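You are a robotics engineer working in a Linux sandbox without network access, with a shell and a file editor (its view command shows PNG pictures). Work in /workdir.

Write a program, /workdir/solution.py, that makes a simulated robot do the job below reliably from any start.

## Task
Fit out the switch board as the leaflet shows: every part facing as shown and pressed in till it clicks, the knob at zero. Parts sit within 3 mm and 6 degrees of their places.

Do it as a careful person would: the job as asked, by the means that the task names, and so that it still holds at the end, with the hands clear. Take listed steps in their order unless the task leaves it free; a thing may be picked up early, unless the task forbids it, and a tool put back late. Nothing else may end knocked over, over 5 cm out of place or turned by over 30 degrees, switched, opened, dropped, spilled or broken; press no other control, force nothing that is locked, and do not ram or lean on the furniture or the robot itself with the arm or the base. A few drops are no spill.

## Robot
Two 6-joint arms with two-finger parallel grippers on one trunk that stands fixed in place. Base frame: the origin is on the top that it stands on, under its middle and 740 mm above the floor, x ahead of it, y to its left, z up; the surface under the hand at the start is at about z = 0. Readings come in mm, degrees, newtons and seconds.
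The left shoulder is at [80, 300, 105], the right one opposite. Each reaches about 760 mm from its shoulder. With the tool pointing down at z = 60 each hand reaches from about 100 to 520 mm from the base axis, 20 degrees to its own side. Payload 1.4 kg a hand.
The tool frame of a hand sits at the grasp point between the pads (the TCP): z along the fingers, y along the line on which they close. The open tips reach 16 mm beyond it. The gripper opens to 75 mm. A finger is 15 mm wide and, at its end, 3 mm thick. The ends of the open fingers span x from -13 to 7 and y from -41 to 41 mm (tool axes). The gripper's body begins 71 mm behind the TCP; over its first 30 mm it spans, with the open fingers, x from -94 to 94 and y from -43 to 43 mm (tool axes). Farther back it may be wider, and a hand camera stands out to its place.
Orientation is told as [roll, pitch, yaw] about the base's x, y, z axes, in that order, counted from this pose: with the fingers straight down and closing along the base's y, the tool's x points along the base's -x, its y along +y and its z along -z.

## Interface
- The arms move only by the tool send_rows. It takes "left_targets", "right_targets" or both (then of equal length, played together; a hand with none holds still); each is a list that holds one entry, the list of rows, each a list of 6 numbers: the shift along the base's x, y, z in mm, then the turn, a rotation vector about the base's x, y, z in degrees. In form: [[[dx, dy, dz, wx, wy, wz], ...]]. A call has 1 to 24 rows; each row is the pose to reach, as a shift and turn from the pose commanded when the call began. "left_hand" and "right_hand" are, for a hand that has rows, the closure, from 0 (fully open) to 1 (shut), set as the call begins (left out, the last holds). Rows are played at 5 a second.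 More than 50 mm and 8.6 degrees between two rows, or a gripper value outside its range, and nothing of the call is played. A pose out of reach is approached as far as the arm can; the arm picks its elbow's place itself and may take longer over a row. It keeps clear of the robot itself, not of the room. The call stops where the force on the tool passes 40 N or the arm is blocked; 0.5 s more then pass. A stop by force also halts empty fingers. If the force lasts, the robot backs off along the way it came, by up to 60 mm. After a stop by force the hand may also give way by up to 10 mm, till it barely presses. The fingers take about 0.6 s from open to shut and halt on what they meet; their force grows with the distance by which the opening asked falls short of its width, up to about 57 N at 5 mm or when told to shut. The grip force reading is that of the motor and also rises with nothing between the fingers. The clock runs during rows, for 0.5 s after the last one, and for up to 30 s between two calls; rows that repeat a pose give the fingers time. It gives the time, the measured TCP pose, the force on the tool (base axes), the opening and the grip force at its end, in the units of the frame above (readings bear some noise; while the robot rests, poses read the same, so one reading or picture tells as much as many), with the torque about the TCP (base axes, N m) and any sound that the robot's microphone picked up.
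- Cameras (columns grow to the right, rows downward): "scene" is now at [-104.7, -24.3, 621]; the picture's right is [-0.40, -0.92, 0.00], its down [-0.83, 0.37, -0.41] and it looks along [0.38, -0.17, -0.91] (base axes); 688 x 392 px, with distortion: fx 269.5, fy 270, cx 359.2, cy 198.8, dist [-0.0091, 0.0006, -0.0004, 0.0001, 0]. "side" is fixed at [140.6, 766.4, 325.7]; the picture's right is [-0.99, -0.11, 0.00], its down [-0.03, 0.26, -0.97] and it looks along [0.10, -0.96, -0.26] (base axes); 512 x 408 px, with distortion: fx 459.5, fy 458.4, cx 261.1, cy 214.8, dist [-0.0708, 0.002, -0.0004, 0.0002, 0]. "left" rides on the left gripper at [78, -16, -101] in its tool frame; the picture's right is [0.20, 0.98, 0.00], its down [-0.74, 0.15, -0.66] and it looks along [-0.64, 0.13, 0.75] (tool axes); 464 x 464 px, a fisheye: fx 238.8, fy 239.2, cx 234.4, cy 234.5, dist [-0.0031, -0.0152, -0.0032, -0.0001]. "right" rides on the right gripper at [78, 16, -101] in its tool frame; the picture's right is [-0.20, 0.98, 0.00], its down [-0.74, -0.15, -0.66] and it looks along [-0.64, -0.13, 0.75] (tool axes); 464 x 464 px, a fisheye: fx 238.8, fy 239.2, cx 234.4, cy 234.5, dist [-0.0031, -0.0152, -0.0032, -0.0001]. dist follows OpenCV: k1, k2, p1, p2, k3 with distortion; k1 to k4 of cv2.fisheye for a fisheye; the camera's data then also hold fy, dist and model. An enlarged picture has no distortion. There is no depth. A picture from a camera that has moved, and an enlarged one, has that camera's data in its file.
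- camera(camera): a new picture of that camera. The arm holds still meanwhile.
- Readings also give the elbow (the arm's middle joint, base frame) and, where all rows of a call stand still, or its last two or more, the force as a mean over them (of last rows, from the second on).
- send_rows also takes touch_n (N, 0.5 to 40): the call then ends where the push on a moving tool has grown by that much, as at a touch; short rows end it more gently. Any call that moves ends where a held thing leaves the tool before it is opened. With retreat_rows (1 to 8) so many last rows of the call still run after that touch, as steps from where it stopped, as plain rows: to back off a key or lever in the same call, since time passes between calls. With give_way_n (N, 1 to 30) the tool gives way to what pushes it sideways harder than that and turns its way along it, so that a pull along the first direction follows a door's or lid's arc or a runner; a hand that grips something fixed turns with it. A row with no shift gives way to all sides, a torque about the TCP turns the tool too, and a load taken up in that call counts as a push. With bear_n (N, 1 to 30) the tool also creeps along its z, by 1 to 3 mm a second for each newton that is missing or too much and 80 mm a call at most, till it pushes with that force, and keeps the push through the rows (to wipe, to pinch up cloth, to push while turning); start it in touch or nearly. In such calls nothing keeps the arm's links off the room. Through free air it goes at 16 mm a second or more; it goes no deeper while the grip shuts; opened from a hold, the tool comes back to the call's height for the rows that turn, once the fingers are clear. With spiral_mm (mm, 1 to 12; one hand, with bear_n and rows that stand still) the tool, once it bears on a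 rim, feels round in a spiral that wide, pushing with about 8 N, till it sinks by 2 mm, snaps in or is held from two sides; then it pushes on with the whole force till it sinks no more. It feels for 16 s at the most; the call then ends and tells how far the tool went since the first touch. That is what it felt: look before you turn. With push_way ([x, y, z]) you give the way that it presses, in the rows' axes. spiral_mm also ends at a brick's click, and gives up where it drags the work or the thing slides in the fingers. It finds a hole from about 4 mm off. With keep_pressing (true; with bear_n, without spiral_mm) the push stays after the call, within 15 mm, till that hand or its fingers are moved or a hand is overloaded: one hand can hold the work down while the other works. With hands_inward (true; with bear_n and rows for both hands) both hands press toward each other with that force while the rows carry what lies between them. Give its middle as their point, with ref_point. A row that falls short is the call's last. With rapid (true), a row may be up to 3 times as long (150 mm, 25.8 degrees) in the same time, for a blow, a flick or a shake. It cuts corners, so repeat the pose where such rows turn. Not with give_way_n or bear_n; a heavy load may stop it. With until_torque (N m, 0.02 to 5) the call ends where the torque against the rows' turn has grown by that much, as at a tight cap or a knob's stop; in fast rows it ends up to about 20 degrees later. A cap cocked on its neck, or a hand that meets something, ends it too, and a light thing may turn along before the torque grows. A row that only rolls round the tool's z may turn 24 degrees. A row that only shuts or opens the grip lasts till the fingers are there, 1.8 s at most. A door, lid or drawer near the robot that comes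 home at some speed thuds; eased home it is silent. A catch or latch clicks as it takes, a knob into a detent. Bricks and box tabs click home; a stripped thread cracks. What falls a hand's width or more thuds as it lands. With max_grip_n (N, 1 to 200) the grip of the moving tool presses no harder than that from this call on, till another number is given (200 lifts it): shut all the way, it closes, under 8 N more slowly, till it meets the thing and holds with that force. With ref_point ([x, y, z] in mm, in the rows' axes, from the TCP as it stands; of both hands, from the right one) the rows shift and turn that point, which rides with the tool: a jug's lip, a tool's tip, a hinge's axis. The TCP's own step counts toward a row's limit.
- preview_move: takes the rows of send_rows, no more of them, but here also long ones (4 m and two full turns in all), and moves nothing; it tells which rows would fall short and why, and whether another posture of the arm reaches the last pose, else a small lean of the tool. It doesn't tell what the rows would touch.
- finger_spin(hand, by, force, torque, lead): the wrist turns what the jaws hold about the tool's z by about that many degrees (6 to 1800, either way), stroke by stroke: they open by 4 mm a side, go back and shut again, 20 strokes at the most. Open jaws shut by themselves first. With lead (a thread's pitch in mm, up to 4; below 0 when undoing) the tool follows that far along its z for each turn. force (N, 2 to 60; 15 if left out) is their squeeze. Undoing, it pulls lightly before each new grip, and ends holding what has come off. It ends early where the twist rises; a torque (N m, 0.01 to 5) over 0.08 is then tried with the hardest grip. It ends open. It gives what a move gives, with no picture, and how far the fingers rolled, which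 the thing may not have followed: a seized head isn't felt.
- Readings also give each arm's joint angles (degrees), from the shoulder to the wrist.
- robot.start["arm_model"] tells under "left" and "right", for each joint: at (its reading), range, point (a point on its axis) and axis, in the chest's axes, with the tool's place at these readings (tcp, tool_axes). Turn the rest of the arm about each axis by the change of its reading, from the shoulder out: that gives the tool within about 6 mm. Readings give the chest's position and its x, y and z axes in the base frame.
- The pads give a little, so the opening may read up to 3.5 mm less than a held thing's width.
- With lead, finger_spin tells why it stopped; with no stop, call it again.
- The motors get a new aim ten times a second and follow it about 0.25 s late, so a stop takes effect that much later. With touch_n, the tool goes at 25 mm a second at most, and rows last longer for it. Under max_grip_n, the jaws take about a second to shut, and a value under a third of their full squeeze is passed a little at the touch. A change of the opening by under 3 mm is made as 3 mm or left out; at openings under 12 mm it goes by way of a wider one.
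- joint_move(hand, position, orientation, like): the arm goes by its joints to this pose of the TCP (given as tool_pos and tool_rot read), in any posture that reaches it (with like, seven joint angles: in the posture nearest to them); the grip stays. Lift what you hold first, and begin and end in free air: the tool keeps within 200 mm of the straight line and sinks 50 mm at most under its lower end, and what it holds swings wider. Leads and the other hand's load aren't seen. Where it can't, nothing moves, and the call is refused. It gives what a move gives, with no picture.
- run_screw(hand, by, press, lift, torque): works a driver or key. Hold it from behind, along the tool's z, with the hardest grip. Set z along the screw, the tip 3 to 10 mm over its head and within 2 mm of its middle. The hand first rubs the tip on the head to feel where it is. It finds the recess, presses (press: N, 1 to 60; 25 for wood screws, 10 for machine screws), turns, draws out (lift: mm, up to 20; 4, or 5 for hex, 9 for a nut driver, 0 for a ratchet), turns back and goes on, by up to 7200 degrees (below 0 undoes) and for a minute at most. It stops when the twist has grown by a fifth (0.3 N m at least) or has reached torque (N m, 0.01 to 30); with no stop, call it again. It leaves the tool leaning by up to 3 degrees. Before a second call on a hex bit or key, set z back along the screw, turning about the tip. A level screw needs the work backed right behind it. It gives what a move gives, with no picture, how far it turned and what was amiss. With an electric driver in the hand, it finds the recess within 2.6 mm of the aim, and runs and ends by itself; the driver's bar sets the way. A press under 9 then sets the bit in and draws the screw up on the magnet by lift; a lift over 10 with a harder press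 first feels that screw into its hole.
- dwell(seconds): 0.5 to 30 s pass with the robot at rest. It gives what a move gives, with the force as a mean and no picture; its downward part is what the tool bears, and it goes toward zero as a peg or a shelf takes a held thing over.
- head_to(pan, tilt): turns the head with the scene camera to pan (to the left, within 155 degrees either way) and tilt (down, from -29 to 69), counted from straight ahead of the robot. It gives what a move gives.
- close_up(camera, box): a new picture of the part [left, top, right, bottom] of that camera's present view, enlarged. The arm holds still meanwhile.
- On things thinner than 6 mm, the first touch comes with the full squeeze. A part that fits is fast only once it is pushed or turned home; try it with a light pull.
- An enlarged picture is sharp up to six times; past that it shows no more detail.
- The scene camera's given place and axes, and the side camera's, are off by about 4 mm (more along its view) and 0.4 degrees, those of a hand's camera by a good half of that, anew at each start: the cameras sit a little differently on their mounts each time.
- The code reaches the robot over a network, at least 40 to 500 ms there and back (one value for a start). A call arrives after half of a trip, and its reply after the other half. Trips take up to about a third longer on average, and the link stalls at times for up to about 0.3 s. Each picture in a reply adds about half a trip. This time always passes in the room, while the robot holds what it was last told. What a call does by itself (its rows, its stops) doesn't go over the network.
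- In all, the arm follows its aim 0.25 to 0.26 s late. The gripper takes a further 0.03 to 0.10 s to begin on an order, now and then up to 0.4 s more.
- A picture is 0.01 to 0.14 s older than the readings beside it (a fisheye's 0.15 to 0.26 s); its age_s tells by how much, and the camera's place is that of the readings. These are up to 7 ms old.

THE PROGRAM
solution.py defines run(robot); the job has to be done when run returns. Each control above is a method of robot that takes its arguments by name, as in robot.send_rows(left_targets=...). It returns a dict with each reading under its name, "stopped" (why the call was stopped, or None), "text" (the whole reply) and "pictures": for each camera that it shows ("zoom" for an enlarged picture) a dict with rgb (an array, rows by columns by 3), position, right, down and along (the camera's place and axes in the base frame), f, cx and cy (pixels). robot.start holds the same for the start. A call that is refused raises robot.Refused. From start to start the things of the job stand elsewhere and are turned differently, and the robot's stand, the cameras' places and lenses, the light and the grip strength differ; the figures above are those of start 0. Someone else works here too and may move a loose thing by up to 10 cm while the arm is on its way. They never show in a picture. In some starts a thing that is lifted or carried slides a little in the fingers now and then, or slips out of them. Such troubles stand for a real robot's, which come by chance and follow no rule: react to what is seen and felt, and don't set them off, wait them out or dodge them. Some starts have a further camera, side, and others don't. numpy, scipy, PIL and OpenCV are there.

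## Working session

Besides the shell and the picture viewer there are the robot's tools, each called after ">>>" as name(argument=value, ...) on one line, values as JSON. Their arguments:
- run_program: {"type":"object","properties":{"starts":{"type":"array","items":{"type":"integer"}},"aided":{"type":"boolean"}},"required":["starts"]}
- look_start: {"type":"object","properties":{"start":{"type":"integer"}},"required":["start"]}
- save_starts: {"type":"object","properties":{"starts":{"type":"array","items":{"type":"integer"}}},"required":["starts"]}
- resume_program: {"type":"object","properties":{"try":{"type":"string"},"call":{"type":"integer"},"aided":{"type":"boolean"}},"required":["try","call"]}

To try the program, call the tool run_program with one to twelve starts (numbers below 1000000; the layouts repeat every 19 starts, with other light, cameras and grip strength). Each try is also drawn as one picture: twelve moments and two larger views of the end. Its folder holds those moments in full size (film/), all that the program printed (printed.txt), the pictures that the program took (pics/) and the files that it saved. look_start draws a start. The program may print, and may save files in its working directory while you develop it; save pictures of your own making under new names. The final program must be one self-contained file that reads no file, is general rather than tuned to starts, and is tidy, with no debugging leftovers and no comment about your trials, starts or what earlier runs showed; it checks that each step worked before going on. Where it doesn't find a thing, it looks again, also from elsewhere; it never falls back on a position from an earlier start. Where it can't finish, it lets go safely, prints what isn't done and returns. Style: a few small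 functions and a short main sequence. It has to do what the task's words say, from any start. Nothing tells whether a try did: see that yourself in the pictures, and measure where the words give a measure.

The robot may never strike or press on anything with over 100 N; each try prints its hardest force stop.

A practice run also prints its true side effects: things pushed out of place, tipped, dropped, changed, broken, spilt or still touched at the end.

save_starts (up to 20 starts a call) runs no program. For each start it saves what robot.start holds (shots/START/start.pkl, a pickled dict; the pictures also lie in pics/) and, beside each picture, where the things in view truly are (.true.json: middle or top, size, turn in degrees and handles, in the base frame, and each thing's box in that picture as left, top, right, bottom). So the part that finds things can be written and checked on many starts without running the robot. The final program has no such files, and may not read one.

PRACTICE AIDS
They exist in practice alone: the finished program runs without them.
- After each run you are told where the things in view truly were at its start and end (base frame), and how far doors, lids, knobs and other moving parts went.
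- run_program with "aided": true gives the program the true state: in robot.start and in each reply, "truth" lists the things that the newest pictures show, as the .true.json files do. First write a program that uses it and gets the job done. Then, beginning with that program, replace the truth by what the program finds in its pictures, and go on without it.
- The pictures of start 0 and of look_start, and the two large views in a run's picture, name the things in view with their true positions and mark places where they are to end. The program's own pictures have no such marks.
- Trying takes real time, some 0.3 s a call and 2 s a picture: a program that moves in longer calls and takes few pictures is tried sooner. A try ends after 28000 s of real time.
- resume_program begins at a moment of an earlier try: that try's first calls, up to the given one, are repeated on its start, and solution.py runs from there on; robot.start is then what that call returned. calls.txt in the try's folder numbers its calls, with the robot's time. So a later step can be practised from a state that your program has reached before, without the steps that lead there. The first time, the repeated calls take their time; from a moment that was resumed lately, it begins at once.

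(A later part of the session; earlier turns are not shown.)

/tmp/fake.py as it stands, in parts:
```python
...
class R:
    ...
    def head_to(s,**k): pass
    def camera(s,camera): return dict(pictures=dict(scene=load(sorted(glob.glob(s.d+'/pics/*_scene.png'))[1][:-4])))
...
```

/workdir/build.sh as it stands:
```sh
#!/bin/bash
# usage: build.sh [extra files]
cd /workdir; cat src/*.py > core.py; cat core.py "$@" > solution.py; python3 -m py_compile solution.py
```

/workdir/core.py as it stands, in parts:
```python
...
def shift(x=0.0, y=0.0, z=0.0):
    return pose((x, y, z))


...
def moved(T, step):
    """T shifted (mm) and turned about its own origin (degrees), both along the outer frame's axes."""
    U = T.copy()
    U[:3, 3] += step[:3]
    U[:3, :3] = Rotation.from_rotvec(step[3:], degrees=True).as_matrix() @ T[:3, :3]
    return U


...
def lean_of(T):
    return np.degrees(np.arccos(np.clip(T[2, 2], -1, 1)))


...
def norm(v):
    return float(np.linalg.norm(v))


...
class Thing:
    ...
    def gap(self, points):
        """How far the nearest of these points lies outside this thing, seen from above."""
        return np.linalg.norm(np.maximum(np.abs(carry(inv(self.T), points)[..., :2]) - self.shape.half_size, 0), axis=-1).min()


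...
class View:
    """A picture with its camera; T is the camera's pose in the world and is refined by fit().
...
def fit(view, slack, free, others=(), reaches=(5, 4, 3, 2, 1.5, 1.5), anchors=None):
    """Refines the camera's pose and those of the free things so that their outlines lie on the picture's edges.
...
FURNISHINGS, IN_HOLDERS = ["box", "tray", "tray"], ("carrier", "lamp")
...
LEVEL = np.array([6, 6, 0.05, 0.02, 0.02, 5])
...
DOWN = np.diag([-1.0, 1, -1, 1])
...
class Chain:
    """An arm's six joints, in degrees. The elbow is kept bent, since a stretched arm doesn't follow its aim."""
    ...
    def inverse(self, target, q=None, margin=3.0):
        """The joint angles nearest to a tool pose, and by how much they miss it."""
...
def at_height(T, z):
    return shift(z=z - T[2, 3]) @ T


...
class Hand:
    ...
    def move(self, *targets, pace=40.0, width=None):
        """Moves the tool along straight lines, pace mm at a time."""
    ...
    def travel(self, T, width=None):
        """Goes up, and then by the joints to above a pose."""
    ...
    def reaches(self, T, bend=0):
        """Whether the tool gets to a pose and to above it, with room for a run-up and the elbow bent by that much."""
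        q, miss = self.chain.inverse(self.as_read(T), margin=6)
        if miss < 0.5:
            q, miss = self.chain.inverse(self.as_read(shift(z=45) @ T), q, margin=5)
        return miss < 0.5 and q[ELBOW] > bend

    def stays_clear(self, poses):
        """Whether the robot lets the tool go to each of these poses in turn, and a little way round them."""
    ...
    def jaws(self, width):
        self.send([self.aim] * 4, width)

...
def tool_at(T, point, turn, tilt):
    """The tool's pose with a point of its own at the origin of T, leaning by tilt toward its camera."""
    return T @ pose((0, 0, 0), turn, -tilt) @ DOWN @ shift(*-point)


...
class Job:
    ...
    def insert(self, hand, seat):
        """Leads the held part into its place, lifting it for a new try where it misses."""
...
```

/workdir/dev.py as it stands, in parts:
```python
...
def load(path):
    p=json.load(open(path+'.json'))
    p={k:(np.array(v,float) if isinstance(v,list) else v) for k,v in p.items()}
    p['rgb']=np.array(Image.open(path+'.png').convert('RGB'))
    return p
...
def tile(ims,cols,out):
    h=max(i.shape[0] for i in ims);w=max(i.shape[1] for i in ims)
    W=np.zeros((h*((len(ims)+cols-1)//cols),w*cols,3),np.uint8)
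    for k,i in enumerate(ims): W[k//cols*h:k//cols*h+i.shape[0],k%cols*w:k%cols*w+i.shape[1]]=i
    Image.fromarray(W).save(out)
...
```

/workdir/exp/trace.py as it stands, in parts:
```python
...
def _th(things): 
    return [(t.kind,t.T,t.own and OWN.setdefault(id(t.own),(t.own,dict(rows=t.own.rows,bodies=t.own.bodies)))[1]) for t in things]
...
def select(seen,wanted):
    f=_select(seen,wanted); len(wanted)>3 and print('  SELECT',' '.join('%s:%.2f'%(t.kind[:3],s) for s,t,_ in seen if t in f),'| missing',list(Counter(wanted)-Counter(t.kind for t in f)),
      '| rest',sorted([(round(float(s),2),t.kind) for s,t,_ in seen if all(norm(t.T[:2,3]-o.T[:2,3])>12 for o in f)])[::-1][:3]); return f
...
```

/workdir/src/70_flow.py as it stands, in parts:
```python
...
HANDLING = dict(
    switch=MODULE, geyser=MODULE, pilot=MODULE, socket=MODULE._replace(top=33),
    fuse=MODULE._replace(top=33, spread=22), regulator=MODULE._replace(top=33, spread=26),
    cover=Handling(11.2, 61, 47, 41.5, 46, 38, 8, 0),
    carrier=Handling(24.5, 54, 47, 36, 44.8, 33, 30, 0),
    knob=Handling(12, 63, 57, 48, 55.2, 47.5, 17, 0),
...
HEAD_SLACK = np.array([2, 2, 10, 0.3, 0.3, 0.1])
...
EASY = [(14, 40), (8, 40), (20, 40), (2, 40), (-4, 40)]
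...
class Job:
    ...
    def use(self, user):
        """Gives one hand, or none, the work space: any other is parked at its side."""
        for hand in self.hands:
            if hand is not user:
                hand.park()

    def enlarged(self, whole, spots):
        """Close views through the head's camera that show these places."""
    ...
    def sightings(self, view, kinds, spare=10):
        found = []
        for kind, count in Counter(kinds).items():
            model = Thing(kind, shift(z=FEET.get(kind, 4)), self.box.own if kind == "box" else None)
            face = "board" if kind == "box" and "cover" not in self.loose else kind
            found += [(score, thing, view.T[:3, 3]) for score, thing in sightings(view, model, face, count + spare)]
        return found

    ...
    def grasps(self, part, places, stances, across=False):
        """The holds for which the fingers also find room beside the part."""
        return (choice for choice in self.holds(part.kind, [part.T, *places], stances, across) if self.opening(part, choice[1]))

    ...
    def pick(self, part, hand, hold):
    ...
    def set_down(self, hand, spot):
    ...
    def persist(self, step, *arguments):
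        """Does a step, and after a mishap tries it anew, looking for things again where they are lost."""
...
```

```bash
cd /workdir && cat dev.py; ls shots | tr '\n' ' '; python3 - <<'E'
import json,glob
for s in (5,10):
    f=glob.glob(f'/workdir/shots/{s}/pics/*scene*.true.json')
    print(f)
    d=json.load(open(f[0]))
    for t in (d if isinstance(d,list) else d.get('things',d)): print(str(t)[:260])
    break
E
```

```text
import json,numpy as np,cv2
from PIL import Image
def load(path):
    p=json.load(open(path+'.json'))
    p={k:(np.array(v,float) if isinstance(v,list) else v) for k,v in p.items()}
    p['rgb']=np.array(Image.open(path+'.png').convert('RGB'))
    return p
def proj(p,P):
    d=np.asarray(P,float)-p['position']
    x,y,z=d@p['right'],d@p['down'],d@p['along']
    return np.stack([p['cx']+p['f']*x/z,p['cy']+p.get('fy',p['f'])*y/z],-1)
def rect(p,x0,x1,y0,y1,z,s=5,gamma=1.0,grid=10):
    xs=np.arange(x1,x0,-1/s); ys=np.arange(y1,y0,-1/s)
    X,Y=np.meshgrid(xs,ys,indexing='ij')
    uv=proj(p,np.stack([X,Y,np.full_like(X,z)],-1)).astype(np.float32)
    im=cv2.remap(p['rgb'],uv[...,0],uv[...,1],cv2.INTER_CUBIC)
    im=(255*(im/255.)**gamma).astype(np.uint8)
    for x in np.arange(np.ceil(x0/grid)*grid,x1,grid):
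        v=int((x1-x)*s); cv2.line(im,(0,v),(8,v),(255,255,0)); cv2.putText(im,str(int(x)),(10,v+4),0,0.35,(255,255,0))
    for y in np.arange(np.ceil(y0/grid)*grid,y1,grid):
        u=int((y1-y)*s); cv2.line(im,(u,0),(u,8),(255,255,0)); cv2.putText(im,str(int(y)),(u-10,20),0,0.35,(255,255,0))
    return im
KIND={'surface box':'box','switch module':'switch','fan regulator module':'regulator','socket module':'socket','fuse module':'fuse','pilot lamp module':'pilot','geyser switch module':'geyser','cover plate':'cover','regulator knob':'knob','fuse carrier':'carrier','night lamp':'lamp'}
def truth_things(C,s):
    t=json.load(open(f'/workdir/shots/{s%19}/pics/000_scene.true.json'))['things']
    return [C.Thing(KIND[o['name']],C.pose(o['centre'][:2]+[o['foot_top_z'][0]],o['yaw'])) for o in t if KIND.get(o['name']) in C.SHAPES]
def draw(C,view,things,others=None,k=2,gamma=1.0):
    im=cv2.resize((255*(view.rgb/255.)**gamma).astype(np.uint8),None,fx=k,fy=k,interpolation=cv2.INTER_CUBIC)
    for t in things:
        rows=C.outline(view,t,things if others is None else others)
        if not len(rows): continue
        _,uv,n,_=C.trace(view,t.T,rows); off,w=C.find_edges(view,uv,n,rows[:,5],2)
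        for p,o,ww in zip(uv,off,w):
            cv2.circle(im,tuple(int(round(v*16)) for v in (p+.5)*k-.5),14,(0,255,0) if abs(o)<.8 and ww>.3 else (255,0,255),-1,cv2.LINE_AA,4)
    return im
def tile(ims,cols,out):
    h=max(i.shape[0] for i in ims);w=max(i.shape[1] for i in ims)
    W=np.zeros((h*((len(ims)+cols-1)//cols),w*cols,3),np.uint8)
    for k,i in enumerate(ims): W[k//cols*h:k//cols*h+i.shape[0],k%cols*w:k%cols*w+i.shape[1]]=i
    Image.fromarray(W).save(out)
def plot(series,size=(460,330),title=''):
    W,H=size; im=np.full((H,W,3),255,np.uint8); X=np.concatenate([s[0] for s in series]); Y=np.concatenate([s[1] for s in series])
    x0,x1,y0,y1=X.min(),X.max()+1e-9,Y.min(),Y.max()+1e-9; cols=[(200,0,0),(0,0,220),(0,140,0),(200,120,0),(150,0,150),(0,150,150)]
    f=lambda x,y:(int(45+(x-x0)/(x1-x0)*(W-55)),int(H-20-(y-y0)/(y1-y0)*(H-40)))
    for y in np.linspace(y0,y1,6): cv2.line(im,f(x0,y),f(x1,y),(225,225,225)); cv2.putText(im,f'{y:.2f}',(0,f(x0,y)[1]),0,.4,(0,0,0))
    for x in np.linspace(x0,x1,6): cv2.putText(im,f'{x:.1f}',(f(x,y0)[0]-12,H-4),0,.4,(0,0,0))
    for k,(x,y) in enumerate(series):
        P=[f(a,b) for a,b in zip(x,y)]
        for a,b in zip(P,P[1:]): cv2.line(im,a,b,cols[k%6])
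        for a in P: cv2.circle(im,a,2,cols[k%6],-1)
    cv2.putText(im,title,(50,14),0,.5,(0,0,0)); return im
0 1 10 11 12 13 14 15 16 17 18 2 3 4 5 6 7 8 9 ['/workdir/shots/5/pics/000_scene.true.json']
{'name': 'surface box', 'centre': [311.0, -135.0, 19.0], 'size': [204.0, 154.0, 38.0], 'yaw': -91.0, 'tilt': 0, 'foot_top_z': [0.0, 38.0], 'box': [321, 140, 426, 220]}
{'name': 'switch module', 'centre': [390.0, 233.0, 23.0], 'size': [22.0, 44.0, 38.0], 'yaw': -90.0, 'tilt': 0, 'foot_top_z': [4.0, 42.0], 'box': [194, 167, 210, 192]}
{'name': 'switch module', 'centre': [390.0, 189.0, 23.0], 'size': [22.0, 44.0, 38.0], 'yaw': -90.0, 'tilt': 0, 'foot_top_z': [4.0, 42.0], 'box': [215, 164, 229, 189]}
{'name': 'switch module', 'centre': [390.0, 145.0, 23.0], 'size': [22.0, 44.0, 38.0], 'yaw': -90.0, 'tilt': 0, 'foot_top_z': [4.0, 42.0], 'box': [235, 160, 249, 184]}
{'name': 'switch module', 'centre': [390.0, 101.0, 23.0], 'size': [22.0, 44.0, 38.0], 'yaw': -90.0, 'tilt': 0, 'foot_top_z': [4.0, 42.0], 'box': [255, 156, 269, 181]}
{'name': 'switch module', 'centre': [390.0, 57.0, 23.0], 'size': [22.0, 44.0, 38.0], 'yaw': -90.0, 'tilt': 0, 'foot_top_z': [4.0, 42.0], 'box': [275, 153, 288, 177]}
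{'name': 'fan regulator module', 'centre': [310.0, 101.0, 26.0], 'size': [44.0, 44.0, 43.0], 'yaw': -90.0, 'tilt': 0, 'foot_top_z': [4.0, 47.0], 'box': [252, 184, 277, 212]}
{'name': 'socket module', 'centre': [310.0, 225.0, 21.0], 'size': [44.0, 44.0, 33.0], 'yaw': -90.0, 'tilt': 0, 'foot_top_z': [4.0, 37.0], 'box': [192, 196, 219, 224]}
{'name': 'fuse module', 'centre': [230.0, 191.0, 21.0], 'size': [22.0, 44.0, 33.0], 'yaw': -90.0, 'tilt': 0, 'foot_top_z': [4.0, 37.0], 'box': [215, 228, 231, 254]}
{'name': 'pilot lamp module', 'centre': [230.0, 235.0, 22.0], 'size': [22.0, 44.0, 36.0], 'yaw': -90.0, 'tilt': 0, 'foot_top_z': [4.0, 40.0], 'box': [192, 232, 209, 259]}
{'name': 'geyser switch module', 'centre': [310.0, 163.0, 23.0], 'size': [22.0, 44.0, 38.0], 'yaw': -90.0, 'tilt': 0, 'foot_top_z': [4.0, 42.0], 'box': [228, 191, 243, 217]}
{'name': 'cover plate', 'centre': [278.0, -397.0, 28.0], 'size': [220.0, 170.0, 8.0], 'yaw': -100.0, 'tilt': 0, 'foot_top_z': [24.0, 32.0], 'box': [433, 135, 549, 201]}
{'name': 'regulator knob', 'centre': [395.0, -418.0, 13.0], 'size': [27.0, 27.0, 17.0], 'yaw': -100.0, 'tilt': 0, 'foot_top_z': [4.0, 21.0], 'box': [467, 124, 480, 136]}
{'name': 'fuse carrier', 'centre': [230.0, 145.0, 21.0], 'size': [17.0, 17.0, 30.0], 'yaw': -90.0, 'tilt': 0, 'foot_top_z': [6.0, 36.0], 'box': [240, 230, 251, 240]}
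{'name': 'night lamp', 'centre': [230.0, 75.0, 32.0], 'size': [40.0, 42.0, 51.0], 'yaw': -90.0, 'tilt': 0, 'foot_top_z': [6.0, 57.0], 'box': [269, 215, 292, 239]}
{'name': 'cover plate tray', 'centre': [298.0, -401.0, 12.0], 'size': [250.0, 260.0, 24.0], 'yaw': -100.0, 'tilt': 0, 'foot_top_z': [0.0, 24.0], 'box': [422, 120, 554, 217]}
```

```bash
cd /workdir && ./build.sh && cat > /tmp/lean.py <<'E'
import sys,pickle; sys.path.insert(0,'/workdir')
import core as C, numpy as np
st=pickle.load(open('/workdir/shots/5/start.pkl','rb'))
ch=C.Chain(st['arm_model']['left'],st['chest position']); print(ch.range)
for xy in ((130,0),(150,130),(200,0),(250,100),(300,200),(300,0),(400,200)):
    print(xy)
    for yaw in range(-180,180,30):
        ok=[]
        for tilt in range(-48,49,6):
            T=C.tool_at(C.shift(*xy,20),C.PAD,yaw,tilt)
            q,m=ch.inverse(T,margin=6)
            if m<.5: q,m=ch.inverse(C.shift(z=45)@T,q,margin=5)
            ok.append('#' if m<.5 else '.')
        print('   %4d'%yaw,''.join(ok[:8])+'|'+''.join(ok[8:]),end='\n' if yaw in(-90,30,150) else '')
E
python3 /tmp/lean.py; ls runs/030_start333/pics | grep zoom | sed -n '60,130p' | grep png | tr '\n' ' '
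```

```text
[[-148.  173.]
 [ -88.  118.]
 [  23.  175.]
 [ -88.   88.]
 [   2.  178.]
 [-118.  118.]]
(130, 0)
   -180 ........|.........   -150 ..######|#########   -120 .....###|#########    -90 ......##|#########
    -60 ......##|#########    -30 .....###|#########      0 ..######|#########     30 ########|####.....
     60 ........|.........     90 ........|.........    120 ........|.........    150 ........|.........
(150, 130)
   -180 ........|.........   -150 ########|#######..   -120 ..######|#########    -90 ....####|#########
    -60 ....####|#########    -30 ....####|#########      0 ..######|#########     30 ########|######...
     60 ########|#........     90 ........|.........    120 ........|.........    150 ........|.........
(200, 0)
   -180 ........|.........   -150 ########|#########   -120 .....###|#########    -90 ......##|#########
    -60 .......#|#########    -30 ......##|#########      0 ....####|#########     30 ########|#######..
     60 ######..|.........     90 ........|.........    120 ........|.........    150 ........|.........
(250, 100)
   -180 ........|.........   -150 ########|#####....   -120 ..######|#########    -90 .....###|#########
    -60 .....###|#########    -30 .....###|#########      0 ....####|#########     30 .#######|#########
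     60 ########|####.....     90 ##......|.........    120 ........|.........    150 ........|.........
(300, 200)
   -180 ........|.........   -150 #######.|.........   -120 ########|######...    -90 ..######|#########
    -60 .....###|#########    -30 .....###|#########      0 .....###|#########     30 ....####|#########
     60 ########|#########     90 ########|##.......    120 ........|.........    150 ........|.........
(300, 0)
   -180 ........|.........   -150 ########|######...   -120 .....###|#########    -90 .......#|#########
    -60 ........|#########    -30 ........|#########      0 .......#|#########     30 ...#####|#########
     60 ########|###......     90 ........|.........    120 ........|.........    150 ........|.........
(400, 200)
   -180 ........|.........   -150 ........|.........   -120 ########|#####....    -90 ....####|#########
    -60 ......##|#########    -30 .......#|#########      0 .......#|#########     30 ......##|#########
     60 ...#####|#########     90 ########|####.....    120 ........|.........    150 ........|.........
233_zoom.png 236_zoom.png 239_zoom.png 271_zoom.png 274_zoom.png 277_zoom.png 294_zoom.png 298_zoom.png 301_zoom.png 304_zoom.png 307_zoom.png 336_zoom.png 342_zoom.png 343_zoom.png 344_zoom.png 345_zoom.png 349_zoom.png 350_zoom.png 351_zoom.png 352_zoom.png 353_zoom.png 355_zoom.png 356_zoom.png 357_zoom.png 358_zoom.png 362_zoom.png 363_zoom.png 364_zoom.png 365_zoom.png 366_zoom.png 368_zoom.png 369_zoom.png 370_zoom.png 371_zoom.png 372_zoom.png 393_zoom.png 
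```

```bash
cd /workdir && python3 - <<'E'
from dev import *
import glob
ims=[]
for n in (342,343,344,349,350,351):
    p=load(f'runs/030_start333/pics/{n}_zoom'); print(n,p['rgb'].shape,p['f']); ims.append(p['rgb'])
tile(ims,3,'pics/m1.png')
E
ls runs/025_start276 runs/025_start276/film; grep -n "MISHAP\|>>" runs/025_start276/printed.txt | grep -v snap | head
```

```text
342 (389, 688, 3) 921.4
343 (389, 688, 3) 923.1
344 (389, 688, 3) 917.0
349 (389, 688, 3) 918.1
350 (389, 688, 3) 923.1
351 (389, 688, 3) 913.2
runs/025_start276:
calls.txt
film
film.png
pics
printed.txt
shots.pkl
solution.py

runs/025_start276/film:
00_0s.png
01_88s.png
02_183s.png
03_364s.png
04_655s.png
05_906s.png
06_1129s.png
07_1486s.png
08_1886s.png
09_2063s.png
10_2322s.png
11_2637s.png
204:MISHAP 403.7 the switch isn't where it was
221:MISHAP 746.0 not found: switch
238:MISHAP 1101.5 not found: switch
281:MISHAP 1519.7 the fingers don't get round the switch
285:MISHAP 1526.7 the switch isn't where it was
302:MISHAP 1906.6 not found: switch
319:MISHAP 2263.1 not found: switch
336:MISHAP 2611.4 not found: switch
338:MISHAP 2611.4 too many setbacks
```

View /workdir/pics/m1.png

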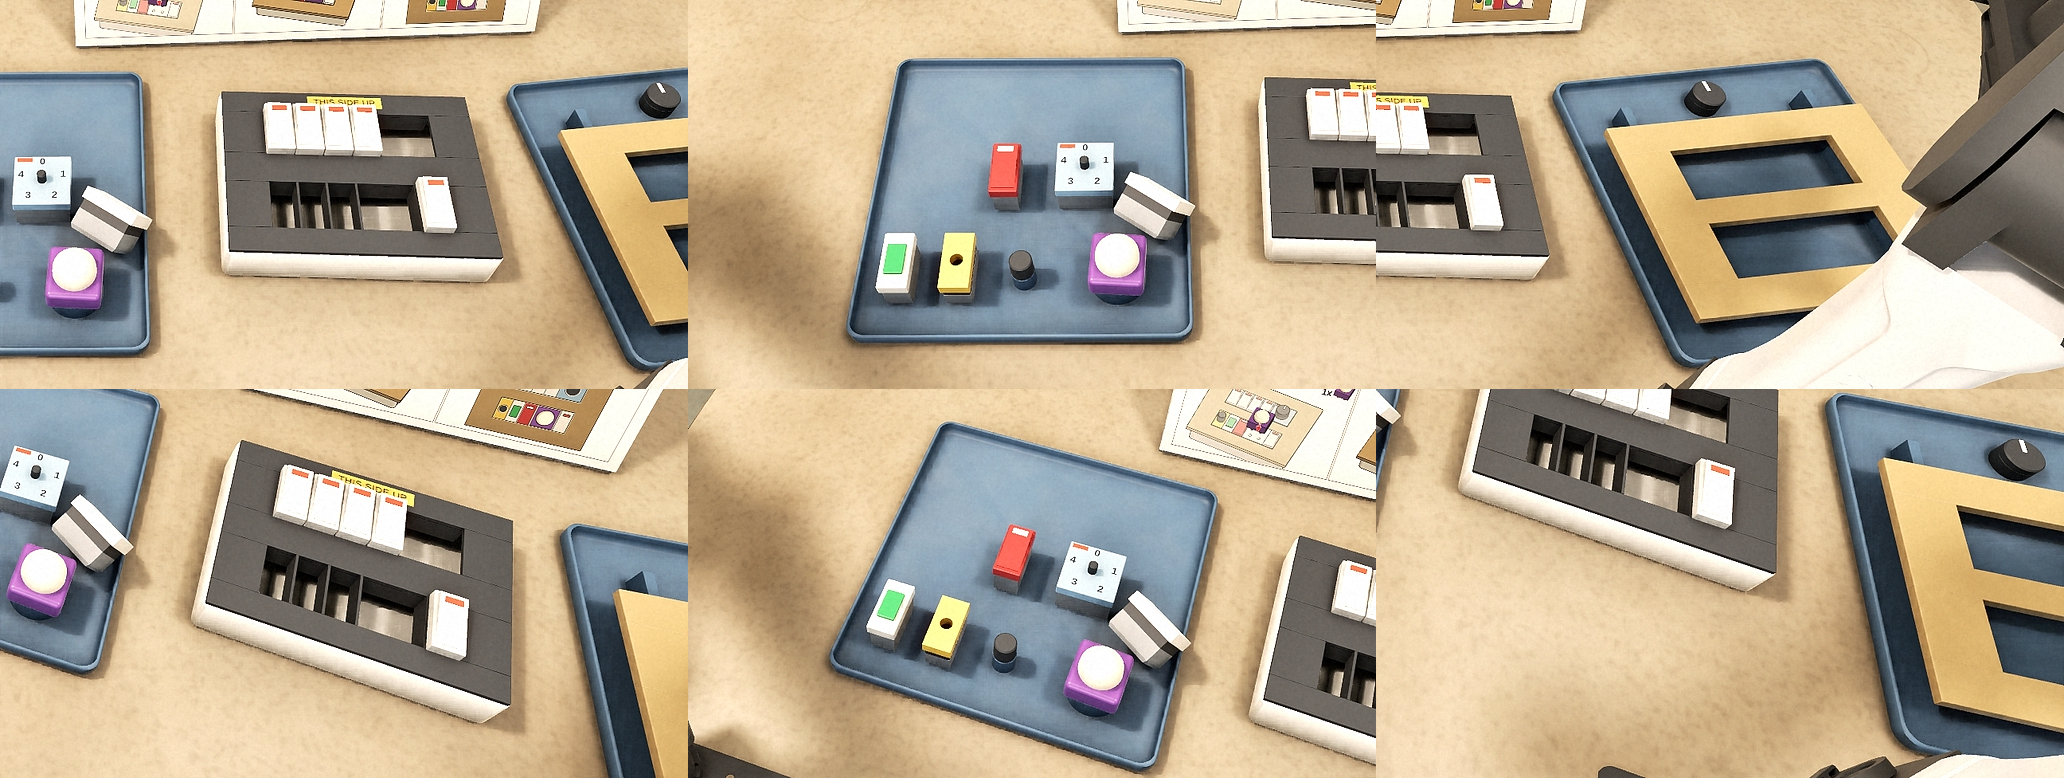

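```bash
cd /workdir && cp -r src /tmp/src_v8b && cat > exp/drop.py <<'E'

def sabotage(job, count=3, kinds=None):
    seed=int(abs(job.robot.start["left_tool_pos"][0])*1000+abs(job.robot.start["right_tool_pos"][2])*77)
    rng=np.random.default_rng(seed)
    job.persist(lambda: None)
    pool=kinds or ["socket","regulator","lamp","switch","geyser","pilot","fuse","carrier","knob","socket","regulator","lamp"]
    done=[]
    for kind in rng.permutation(pool):
        if kind in done: continue
        if len(done)==count: break
        def one():
            part=min([t for t in job.things if t.kind==kind],key=lambda t:norm(t.T[:2,3]-job.box.T[:2,3]))
            ch=next(job.grasps(part,[],EASY),None)
            if not ch: return
            home=part.T.copy()
            job.pick(part,*ch); hand=ch[0]
            for _ in range(60):
                k=rng.uniform(0.1,0.8); xy=home[:2,3]*(1-k)+np.array([170,-40])*k+rng.normal(size=2)*20
                if job.box.gap([*xy,0])<15 and rng.random()<0.9: continue
                if any(t.gap([*xy,0])<25 for t in job.things if t is not part and t.kind in HANDLING and t.kind!='cover'): continue
                T=moved(at_height(hand.T,100),np.r_[xy-hand.T[:2,3],0,0,0,rng.uniform(-40,40)])
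                a=rng.uniform(0,6.3); T=moved(T,np.r_[0,0,0,np.array([np.cos(a),np.sin(a),0])*rng.uniform(35,55),][:6])
                if lean_of(T@DOWN)<48 and hand.reaches(T,30) and hand.stays_clear([T]): break
            else: return job.set_down(hand,home)
            hand.travel(T); hand.move(T)
            print('DROP',kind,(hand.T@hand.grip)[:3,3],lean_of(hand.T@hand.grip))
            hand.held=None; hand.jaws(70); job.things.remove(part); done.append(kind)
        try: one()
        except Mishap as m: print('sab',m)
    job.use(None)
    return done

def _run(robot):
    job=Job(robot); done=sabotage(job)
    out=[]
    for pan in (0,20,-20):
        robot.head_to(pan=pan,tilt=55)
        whole=View(robot.camera(camera="scene")["pictures"]["scene"])
        big=job.sightings(whole,FURNISHINGS,0)
        fit(whole,HEAD_SLACK,{t:LEVEL for t in select(big,FURNISHINGS)},reaches=(4,4,3,3,2,2,1.5,1.5))
        for v in job.enlarged(whole,[t.T[:3,3] for _,t,_ in big]+[np.array([x,y+8*pan,0]) for x in (200,450) for y in (-260,0,260)]):
            out.append((v.data,v.T))
    pickle.dump((done,out,_th(job.things)),open('fallen.pkl','wb'))
E
./build.sh exp/trace.py exp/drop.py
```

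```text
(no output)
```

>>> run_program(starts=[0,1,3,4,5,7,8,9,10,11,12,14])

```text
start 0: the program ran to its end; ended at 147 s after 98 calls; force stops 0; side effects: none; picture: runs/031_start0/film.png
truly, at the start (base frame, mm): surface box middle [304.0, -138.0, 19.0], turned -93.0 degrees; switch module middle [390.0, 233.0, 23.0], turned -90.0 degrees; switch module middle [390.0, 189.0, 23.0], turned -90.0 degrees; switch module middle [390.0, 145.0, 23.0], turned -90.0 degrees; switch module middle [390.0, 101.0, 23.0], turned -90.0 degrees; switch module middle [390.0, 57.0, 23.0], turned -90.0 degrees; fan regulator module middle [310.0, 101.0, 26.0], turned -90.0 degrees; socket module middle [310.0, 225.0, 21.0], turned -90.0 degrees; fuse module middle [230.0, 191.0, 21.0], turned -90.0 degrees; pilot lamp module middle [230.0, 235.0, 22.0], turned -90.0 degrees; geyser switch module middle [310.0, 163.0, 23.0], turned -90.0 degrees; cover plate middle [290.0, -394.0, 28.0], turned -86.0 degrees; regulator knob middle [408.0, -386.0, 13.0], turned -86.0 degrees; fuse carrier middle [230.0, 145.0, 21.0], turned -90.0 degrees; night lamp middle [230.0, 75.0, 32.0], turned -90.0 degrees; cover plate tray middle [310.0, -392.0, 12.0], turned -86.0 degrees
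truly, at the end (base frame, mm): surface box middle [304.0, -138.0, 19.0], turned -93.0 degrees; switch module middle [390.0, 233.0, 23.0], turned -90.0 degrees; switch module middle [390.0, 189.0, 23.0], turned -90.0 degrees; switch module middle [390.0, 145.0, 23.0], turned -90.0 degrees; switch module middle [390.0, 101.0, 23.0], turned -90.0 degrees; switch module middle [390.0, 57.0, 23.0], turned -90.0 degrees; fan regulator module middle [315.0, 102.0, 26.0], turned -96.0 degrees; socket module middle [261.0, 134.0, 21.0], turned 83.0 degrees; fuse module middle [230.0, 191.0, 21.0], turned -90.0 degrees; pilot lamp module middle [207.0, 110.0, 23.0], turned 136.0 degrees; geyser switch module middle [310.0, 163.0, 23.0], turned -90.0 degrees; cover plate middle [290.0, -394.0, 28.0], turned -86.0 degrees; regulator knob middle [408.0, -386.0, 13.0], turned -86.0 degrees; fuse carrier middle [230.0, 145.0, 21.0], turned -90.0 degrees; night lamp middle [225.0, 38.0, 29.0], turned -93.0 degrees; cover plate tray middle [310.0, -392.0, 12.0], turned -86.0 degrees
                                                                                                                                                                                                                                                                                                                                                                                                                                                                                                                                                                                                                                                                                                                                                                                                                                                                                                                                                                                                                                                                                                                                                                                                                                                                                                                                                                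                                                                                                                                                                                                                                                                                                                                                                                                                                                                                                                                                                                                                                                                                                                                                                                                                                                                                                                                                                                                                                                                                                                                                                                                                                  .

start 1: the program ran to its end; ended at 154 s after 93 calls; force stops 0; side effects: none; picture: runs/031_start1/film.png
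truly, at the start (base frame, mm): surface box middle [340.0, -20.0, 19.0], turned -90.0 degrees; switch module middle [440.0, 333.0, 23.0], turned -90.0 degrees; switch module middle [440.0, 289.0, 23.0], turned -90.0 degrees; switch module middle [440.0, 245.0, 23.0], turned -90.0 degrees; switch module middle [440.0, 201.0, 23.0], turned -90.0 degrees; switch module middle [440.0, 157.0, 23.0], turned -90.0 degrees; fan regulator module middle [360.0, 201.0, 26.0], turned -90.0 degrees; socket module middle [360.0, 325.0, 21.0], turned -90.0 degrees; fuse module middle [280.0, 291.0, 21.0], turned -90.0 degrees; pilot lamp module middle [280.0, 335.0, 22.0], turned -90.0 degrees; geyser switch module middle [360.0, 263.0, 23.0], turned -90.0 degrees; cover plate middle [363.0, -264.0, 28.0], turned -90.0 degrees; regulator knob middle [481.0, -265.0, 13.0], turned -90.0 degrees; fuse carrier middle [280.0, 245.0, 21.0], turned -90.0 degrees; night lamp middle [280.0, 175.0, 32.0], turned -90.0 degrees; cover plate tray middle [383.0, -264.0, 12.0], turned -90.0 degrees
truly, at the end (base frame, mm): surface box middle [340.0, -20.0, 19.0], turned -90.0 degrees; switch module middle [440.0, 333.0, 23.0], turned -90.0 degrees; switch module middle [440.0, 289.0, 23.0], turned -90.0 degrees; switch module middle [440.0, 245.0, 23.0], turned -90.0 degrees; switch module middle [440.0, 201.0, 23.0], turned -90.0 degrees; switch module middle [440.0, 157.0, 23.0], turned -90.0 degrees; fan regulator module middle [360.0, 201.0, 26.0], turned -90.0 degrees; socket module middle [191.0, 119.0, 21.0], turned 169.0 degrees; fuse module middle [280.0, 291.0, 21.0], turned -90.0 degrees; pilot lamp module middle [86.0, 71.0, 11.0], turned 106.0 degrees; geyser switch module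 middle [360.0, 263.0, 23.0], turned -90.0 degrees; cover plate middle [363.0, -264.0, 28.0], turned -90.0 degrees; regulator knob middle [481.0, -265.0, 13.0], turned -90.0 degrees; fuse carrier middle [280.0, 245.0, 21.0], turned -90.0 degrees; night lamp middle [56.0, 119.0, 21.0], turned -59.0 degrees; cover plate tray middle [383.0, -264.0, 12.0], turned -90.0 degrees
                                                                                                                                                                                                                                                                                                                                                                                                                                                                                                                                                                                                                                                                                                                                                                                                                                                                                                                                                                                                                                                                                                                                                                                                                                                                                                                                                                                                                                                                                                                                                                                                                                                                                                                                                                                                                                                                                                                                                                                                                                                                                                        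                                                                                                                                                                                                                                                                                                                                                                                                                                                                                          .

start 3: the program ran to its end; ended at 155 s after 93 calls; force stops 0; side effects: none; picture: runs/031_start3/film.png
truly, at the start (base frame, mm): surface box middle [356.0, 5.0, 19.0], turned -90.0 degrees; switch module middle [440.0, 383.0, 23.0], turned -90.0 degrees; switch module middle [440.0, 339.0, 23.0], turned -90.0 degrees; switch module middle [440.0, 295.0, 23.0], turned -90.0 degrees; switch module middle [440.0, 251.0, 23.0], turned -90.0 degrees; switch module middle [440.0, 207.0, 23.0], turned -90.0 degrees; fan regulator module middle [360.0, 251.0, 26.0], turned -90.0 degrees; socket module middle [360.0, 375.0, 21.0], turned -90.0 degrees; fuse module middle [280.0, 341.0, 21.0], turned -90.0 degrees; pilot lamp module middle [280.0, 385.0, 22.0], turned -90.0 degrees; geyser switch module middle [360.0, 313.0, 23.0], turned -90.0 degrees; cover plate middle [342.0, -269.0, 28.0], turned -91.0 degrees; regulator knob middle [460.0, -271.0, 13.0], turned -91.0 degrees; fuse carrier middle [280.0, 295.0, 21.0], turned -90.0 degrees; night lamp middle [280.0, 225.0, 32.0], turned -90.0 degrees; module tray middle [360.0, 295.0, 11.0], turned -90.0 degrees
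truly, at the end (base frame, mm): surface box middle [356.0, 5.0, 19.0], turned -90.0 degrees; switch module middle [440.0, 383.0, 23.0], turned -90.0 degrees; switch module middle [440.0, 339.0, 23.0], turned -90.0 degrees; switch module middle [440.0, 295.0, 23.0], turned -90.0 degrees; switch module middle [440.0, 251.0, 23.0], turned -90.0 degrees; switch module middle [391.0, 197.0, 15.0], turned -100.0 degrees; fan regulator module middle [360.0, 251.0, 26.0], turned -90.0 degrees; socket module middle [360.0, 375.0, 21.0], turned -90.0 degrees; fuse module middle [280.0, 341.0, 21.0], turned -90.0 degrees; pilot lamp module middle [121.0, 173.0, 11.0], turned -28.0 degrees; geyser switch module middle [360.0, 313.0, 23.0], turned -90.0 degrees; cover plate middle [342.0, -269.0, 28.0], turned -91.0 degrees; regulator knob middle [-42.0, -52.0, 14.0], turned 170.0 degrees; fuse carrier middle [280.0, 295.0, 21.0], turned -90.0 degrees; night lamp middle [280.0, 225.0, 32.0], turned -90.0 degrees; module tray middle [360.0, 295.0, 11.0], turned -90.0 degrees
                                                                                                                                                                                                                                                                                                                                                                                                                                                                                                                                                                                                                                                                                                                                                                                                                                                                                                                                                                                                                                                                                                                                                                                                                                                                                                                                                                      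                                                                                                                                                                                                                                                                                                                                                                                                                                                                                                                                                                                                                                                                                                                                                                                                                                                                                                                                                                                                                                                                                                                                                                                                                            .

start 4: the program ran to its end; ended at 149 s after 98 calls; force stops 0; side effects: none; picture: runs/031_start4/film.png
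truly, at the start (base frame, mm): surface box middle [290.0, 30.0, 19.0], turned -90.0 degrees; switch module middle [390.0, 383.0, 23.0], turned -90.0 degrees; switch module middle [390.0, 339.0, 23.0], turned -90.0 degrees; switch module middle [390.0, 295.0, 23.0], turned -90.0 degrees; switch module middle [390.0, 251.0, 23.0], turned -90.0 degrees; switch module middle [390.0, 207.0, 23.0], turned -90.0 degrees; fan regulator module middle [310.0, 251.0, 26.0], turned -90.0 degrees; socket module middle [310.0, 375.0, 21.0], turned -90.0 degrees; fuse module middle [230.0, 341.0, 21.0], turned -90.0 degrees; pilot lamp module middle [230.0, 385.0, 22.0], turned -90.0 degrees; geyser switch module middle [310.0, 313.0, 23.0], turned -90.0 degrees; cover plate middle [302.0, -239.0, 28.0], turned -97.0 degrees; regulator knob middle [419.0, -254.0, 13.0], turned -97.0 degrees; fuse carrier middle [230.0, 295.0, 21.0], turned -90.0 degrees; night lamp middle [230.0, 225.0, 32.0], turned -90.0 degrees; module tray middle [310.0, 295.0, 11.0], turned -90.0 degrees
truly, at the end (base frame, mm): surface box middle [290.0, 30.0, 19.0], turned -90.0 degrees; switch module middle [390.0, 383.0, 23.0], turned -90.0 degrees; switch module middle [390.0, 339.0, 23.0], turned -90.0 degrees; switch module middle [390.0, 295.0, 23.0], turned -90.0 degrees; switch module middle [390.0, 251.0, 23.0], turned -90.0 degrees; switch module middle [390.0, 207.0, 23.0], turned -90.0 degrees; fan regulator module middle [295.0, 243.0, 26.0], turned -79.0 degrees; socket module middle [310.0, 375.0, 21.0], turned -90.0 degrees; fuse module middle [193.0, 142.0, 17.0], turned 99.0 degrees; pilot lamp module middle [230.0, 385.0, 22.0], turned -90.0 degrees; geyser switch module middle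 [310.0, 313.0, 23.0], turned -90.0 degrees; cover plate middle [302.0, -239.0, 28.0], turned -97.0 degrees; regulator knob middle [334.0, -85.0, 13.0], turned 24.0 degrees; fuse carrier middle [230.0, 295.0, 21.0], turned -90.0 degrees; night lamp middle [230.0, 225.0, 32.0], turned -90.0 degrees; module tray middle [310.0, 295.0, 11.0], turned -90.0 degrees
                                                                                                                                                                                                                                                                                                                                                                                                                                                                                                                                                                                                                                                                                                                                                                                                                                                                                                                                                                                                                                                                                                                                                                                                                                                                                                                                                                                                                                                                                                                                                                                                                                                                                                                                                                                                                                                                                                                                                                                                                                                                                                                      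                                                                                                                                                                                                                                                                                                                                                                                                                                                                            .

start 5: the program ran to its end; ended at 190 s after 117 calls; force stops 0; side effects: none; picture: runs/031_start5/film.png
truly, at the start (base frame, mm): surface box middle [311.0, -135.0, 19.0], turned -91.0 degrees; switch module middle [390.0, 233.0, 23.0], turned -90.0 degrees; switch module middle [390.0, 189.0, 23.0], turned -90.0 degrees; switch module middle [390.0, 145.0, 23.0], turned -90.0 degrees; switch module middle [390.0, 101.0, 23.0], turned -90.0 degrees; switch module middle [390.0, 57.0, 23.0], turned -90.0 degrees; fan regulator module middle [310.0, 101.0, 26.0], turned -90.0 degrees; socket module middle [310.0, 225.0, 21.0], turned -90.0 degrees; fuse module middle [230.0, 191.0, 21.0], turned -90.0 degrees; pilot lamp module middle [230.0, 235.0, 22.0], turned -90.0 degrees; geyser switch module middle [310.0, 163.0, 23.0], turned -90.0 degrees; cover plate middle [278.0, -397.0, 28.0], turned -100.0 degrees; regulator knob middle [395.0, -418.0, 13.0], turned -100.0 degrees; fuse carrier middle [230.0, 145.0, 21.0], turned -90.0 degrees; night lamp middle [230.0, 75.0, 32.0], turned -90.0 degrees; cover plate tray middle [298.0, -401.0, 12.0], turned -100.0 degrees
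truly, at the end (base frame, mm): surface box middle [311.0, -135.0, 19.0], turned -91.0 degrees; switch module middle [390.0, 233.0, 23.0], turned -90.0 degrees; switch module middle [390.0, 189.0, 23.0], turned -90.0 degrees; switch module middle [390.0, 145.0, 23.0], turned -90.0 degrees; switch module middle [390.0, 101.0, 23.0], turned -90.0 degrees; switch module middle [390.0, 57.0, 23.0], turned -90.0 degrees; fan regulator module middle [303.0, -9.0, 22.0], turned -77.0 degrees; socket module middle [309.0, 226.0, 21.0], turned -90.0 degrees; fuse module middle [241.0, -7.0, 11.0], turned -80.0 degrees; pilot lamp module middle [230.0, 235.0, 22.0], turned -90.0 degrees; geyser switch module middle [310.0, 163.0, 23.0], turned -90.0 degrees; cover plate middle [278.0, -397.0, 28.0], turned -100.0 degrees; regulator knob middle [366.0, -274.0, 15.0], turned -127.0 degrees; fuse carrier middle [230.0, 145.0, 21.0], turned -90.0 degrees; night lamp middle [230.0, 75.0, 32.0], turned -90.0 degrees; cover plate tray middle [298.0, -401.0, 12.0], turned -100.0 degrees
                                                                                                                                                                                                                                                                                                                                                                                                                                                                                                                                                                                                                                                                                                                                                                                                                                                                                                                                                                                                                                                                                                                                                                                                                                                                                                                                                              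                                                                                                                                                                                                                                                                                                                                                                                                                                                                                                                                                                                                                                                                                                                                                                                                                                                                                                                                                                                                                                                                                                                                                                                                                                    .

start 7: the program ran to its end; ended at 154 s after 91 calls; force stops 0; side effects: none; picture: runs/031_start7/film.png
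truly, at the start (base frame, mm): surface box middle [340.0, -20.0, 19.0], turned -90.0 degrees; switch module middle [440.0, 333.0, 23.0], turned -90.0 degrees; switch module middle [440.0, 289.0, 23.0], turned -90.0 degrees; switch module middle [440.0, 245.0, 23.0], turned -90.0 degrees; switch module middle [440.0, 201.0, 23.0], turned -90.0 degrees; switch module middle [440.0, 157.0, 23.0], turned -90.0 degrees; fan regulator module middle [360.0, 201.0, 26.0], turned -90.0 degrees; socket module middle [360.0, 325.0, 21.0], turned -90.0 degrees; fuse module middle [280.0, 291.0, 21.0], turned -90.0 degrees; pilot lamp module middle [280.0, 335.0, 22.0], turned -90.0 degrees; geyser switch module middle [360.0, 263.0, 23.0], turned -90.0 degrees; cover plate middle [347.0, -334.0, 28.0], turned -91.0 degrees; regulator knob middle [465.0, -335.0, 13.0], turned -91.0 degrees; fuse carrier middle [280.0, 245.0, 21.0], turned -90.0 degrees; night lamp middle [280.0, 175.0, 32.0], turned -90.0 degrees; module tray middle [360.0, 245.0, 11.0], turned -90.0 degrees
truly, at the end (base frame, mm): surface box middle [340.0, -20.0, 19.0], turned -90.0 degrees; switch module middle [440.0, 333.0, 23.0], turned -90.0 degrees; switch module middle [440.0, 289.0, 23.0], turned -90.0 degrees; switch module middle [440.0, 245.0, 23.0], turned -90.0 degrees; switch module middle [440.0, 201.0, 23.0], turned -90.0 degrees; switch module middle [440.0, 157.0, 23.0], turned -90.0 degrees; fan regulator module middle [372.0, 163.0, 26.0], turned -117.0 degrees; socket module middle [360.0, 325.0, 21.0], turned -90.0 degrees; fuse module middle [254.0, 142.0, 22.0], turned -83.0 degrees; pilot lamp module middle [280.0, 335.0, 22.0], turned -90.0 degrees; geyser switch module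 middle [360.0, 263.0, 23.0], turned -90.0 degrees; cover plate middle [347.0, -334.0, 28.0], turned -91.0 degrees; regulator knob middle [465.0, -335.0, 13.0], turned -91.0 degrees; fuse carrier middle [280.0, 245.0, 21.0], turned -90.0 degrees; night lamp middle [228.0, -102.0, 20.0], turned 88.0 degrees; cover plate tray middle [367.0, -334.0, 12.0], turned -91.0 degrees
                                                                                                                                                                                                                                                                                                                                                                                                                                                                                                                                                                                                                                                                                                                                                                                                                                                                                                                                                                                                                                                                                                                                                                                                                                                                                                                                                                                                                                                                                                                                                                                                                                                                                                                                                                                                                                                                                                                                                                                                                                                                                                       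                                                                                                                                                                                                                                                                                                                                                                                                                                                                                           .

start 8: the program ran to its end; ended at 166 s after 91 calls; force stops 0; side effects: none; picture: runs/031_start8/film.png
truly, at the start (base frame, mm): surface box middle [396.0, 26.0, 19.0], turned -93.0 degrees; switch module middle [440.0, 383.0, 23.0], turned -90.0 degrees; switch module middle [440.0, 339.0, 23.0], turned -90.0 degrees; switch module middle [440.0, 295.0, 23.0], turned -90.0 degrees; switch module middle [440.0, 251.0, 23.0], turned -90.0 degrees; switch module middle [440.0, 207.0, 23.0], turned -90.0 degrees; fan regulator module middle [360.0, 251.0, 26.0], turned -90.0 degrees; socket module middle [360.0, 375.0, 21.0], turned -90.0 degrees; fuse module middle [280.0, 341.0, 21.0], turned -90.0 degrees; pilot lamp module middle [280.0, 385.0, 22.0], turned -90.0 degrees; geyser switch module middle [360.0, 313.0, 23.0], turned -90.0 degrees; cover plate middle [335.0, -249.0, 28.0], turned -106.0 degrees; regulator knob middle [449.0, -281.0, 13.0], turned -106.0 degrees; fuse carrier middle [280.0, 295.0, 21.0], turned -90.0 degrees; night lamp middle [280.0, 225.0, 32.0], turned -90.0 degrees; module tray middle [360.0, 295.0, 11.0], turned -90.0 degrees
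truly, at the end (base frame, mm): surface box middle [396.0, 26.0, 19.0], turned -93.0 degrees; switch module middle [440.0, 383.0, 23.0], turned -90.0 degrees; switch module middle [440.0, 339.0, 23.0], turned -90.0 degrees; switch module middle [440.0, 295.0, 23.0], turned -90.0 degrees; switch module middle [440.0, 251.0, 23.0], turned -90.0 degrees; switch module middle [372.0, 197.0, 15.0], turned -99.0 degrees; fan regulator module middle [360.0, 251.0, 26.0], turned -90.0 degrees; socket module middle [360.0, 375.0, 21.0], turned -90.0 degrees; fuse module middle [316.0, 302.0, 14.0], turned -85.0 degrees; pilot lamp module middle [280.0, 385.0, 22.0], turned -90.0 degrees; geyser switch module middle [360.0, 313.0, 23.0], turned -90.0 degrees; cover plate middle [335.0, -249.0, 28.0], turned -106.0 degrees; regulator knob middle [449.0, -281.0, 13.0], turned -106.0 degrees; fuse carrier middle [322.0, 141.0, 8.0], turned -38.0 degrees; night lamp middle [280.0, 225.0, 32.0], turned -90.0 degrees; module tray middle [360.0, 295.0, 11.0], turned -90.0 degrees
                                                                                                                                                                                                                                                                                                                                                                                                                                                                                                                                                                                                                                                                                                                                                                                                                                                                                                                                                                                                                                                                                                                                                                                                                                                                                                                                                                    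                                                                                                                                                                                                                                                                                                                                                                                                                                                                                                                                                                                                                                                                                                                                                                                                                                                                                                                                                                                                                                                                                                                                                                                                                              .

start 9: the program ran to its end; ended at 165 s after 94 calls; force stops 0; side effects: none; picture: runs/031_start9/film.png
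truly, at the start (base frame, mm): surface box middle [340.0, 30.0, 19.0], turned -90.0 degrees; switch module middle [440.0, 383.0, 23.0], turned -90.0 degrees; switch module middle [440.0, 339.0, 23.0], turned -90.0 degrees; switch module middle [440.0, 295.0, 23.0], turned -90.0 degrees; switch module middle [440.0, 251.0, 23.0], turned -90.0 degrees; switch module middle [440.0, 207.0, 23.0], turned -90.0 degrees; fan regulator module middle [360.0, 251.0, 26.0], turned -90.0 degrees; socket module middle [360.0, 375.0, 21.0], turned -90.0 degrees; fuse module middle [280.0, 341.0, 21.0], turned -90.0 degrees; pilot lamp module middle [280.0, 385.0, 22.0], turned -90.0 degrees; geyser switch module middle [360.0, 313.0, 23.0], turned -90.0 degrees; cover plate middle [337.0, -252.0, 28.0], turned -99.0 degrees; regulator knob middle [454.0, -272.0, 13.0], turned -99.0 degrees; fuse carrier middle [280.0, 295.0, 21.0], turned -90.0 degrees; night lamp middle [280.0, 225.0, 32.0], turned -90.0 degrees; module tray middle [360.0, 295.0, 11.0], turned -90.0 degrees
truly, at the end (base frame, mm): surface box middle [340.0, 30.0, 19.0], turned -90.0 degrees; switch module middle [440.0, 383.0, 23.0], turned -90.0 degrees; switch module middle [440.0, 339.0, 23.0], turned -90.0 degrees; switch module middle [440.0, 295.0, 23.0], turned -90.0 degrees; switch module middle [440.0, 251.0, 23.0], turned -90.0 degrees; switch module middle [440.0, 207.0, 23.0], turned -90.0 degrees; fan regulator module middle [363.0, 159.0, 32.0], turned -90.0 degrees; socket module middle [312.0, 189.0, 27.0], turned -31.0 degrees; fuse module middle [280.0, 341.0, 21.0], turned -90.0 degrees; pilot lamp module middle [280.0, 385.0, 22.0], turned -90.0 degrees; geyser switch module middle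 [360.0, 313.0, 23.0], turned -90.0 degrees; cover plate middle [337.0, -252.0, 28.0], turned -99.0 degrees; regulator knob middle [454.0, -272.0, 13.0], turned -99.0 degrees; fuse carrier middle [280.0, 295.0, 21.0], turned -90.0 degrees; night lamp middle [193.0, 105.0, 20.0], turned -125.0 degrees; module tray middle [360.0, 295.0, 11.0], turned -90.0 degrees
                                                                                                                                                                                                                                                                                                                                                                                                                                                                                                                                                                                                                                                                                                                                                                                                                                                                                                                                                                                                                                                                                                                                                                                                                                                                                                                                                                                                                                                                                                                                                                                                                                                                                                                                                                                                                                                                                                                                                                                                                                                                                                                   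                                                                                                                                                                                                                                                                                                                                                                                                                                                                               .

start 10: the program ran to its end; ended at 141 s after 95 calls; force stops 0; side effects: none; picture: runs/031_start10/film.png
truly, at the start (base frame, mm): surface box middle [319.0, -191.0, 19.0], turned -92.0 degrees; switch module middle [390.0, 183.0, 23.0], turned -90.0 degrees; switch module middle [390.0, 139.0, 23.0], turned -90.0 degrees; switch module middle [390.0, 95.0, 23.0], turned -90.0 degrees; switch module middle [390.0, 51.0, 23.0], turned -90.0 degrees; switch module middle [390.0, 7.0, 23.0], turned -90.0 degrees; fan regulator module middle [310.0, 51.0, 26.0], turned -90.0 degrees; socket module middle [310.0, 175.0, 21.0], turned -90.0 degrees; fuse module middle [230.0, 141.0, 21.0], turned -90.0 degrees; pilot lamp module middle [230.0, 185.0, 22.0], turned -90.0 degrees; geyser switch module middle [310.0, 113.0, 23.0], turned -90.0 degrees; cover plate middle [288.0, -486.0, 28.0], turned -84.0 degrees; regulator knob middle [406.0, -472.0, 13.0], turned -84.0 degrees; fuse carrier middle [230.0, 95.0, 21.0], turned -90.0 degrees; night lamp middle [230.0, 25.0, 32.0], turned -90.0 degrees; switch board leaflet middle [581.0, -178.0, 133.0], turned -88.0 degrees
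truly, at the end (base frame, mm): surface box middle [319.0, -191.0, 19.0], turned -92.0 degrees; switch module middle [390.0, 183.0, 23.0], turned -90.0 degrees; switch module middle [390.0, 139.0, 23.0], turned -90.0 degrees; switch module middle [390.0, 95.0, 23.0], turned -90.0 degrees; switch module middle [390.0, 51.0, 23.0], turned -90.0 degrees; switch module middle [390.0, 7.0, 23.0], turned -90.0 degrees; fan regulator module middle [272.0, 56.0, 26.0], turned -98.0 degrees; socket module middle [297.0, 154.0, 21.0], turned -100.0 degrees; fuse module middle [230.0, 141.0, 21.0], turned -90.0 degrees; pilot lamp module middle [230.0, 185.0, 22.0], turned -90.0 degrees; geyser switch module middle [313.0, 102.0, 23.0], turned -79.0 degrees; cover plate middle [288.0, -486.0, 28.0], turned -84.0 degrees; regulator knob middle [406.0, -472.0, 13.0], turned -84.0 degrees; fuse carrier middle [230.0, 95.0, 21.0], turned -90.0 degrees; night lamp middle [199.0, -77.0, 20.0], turned 80.0 degrees; cover plate tray middle [308.0, -483.0, 12.0], turned -84.0 degrees
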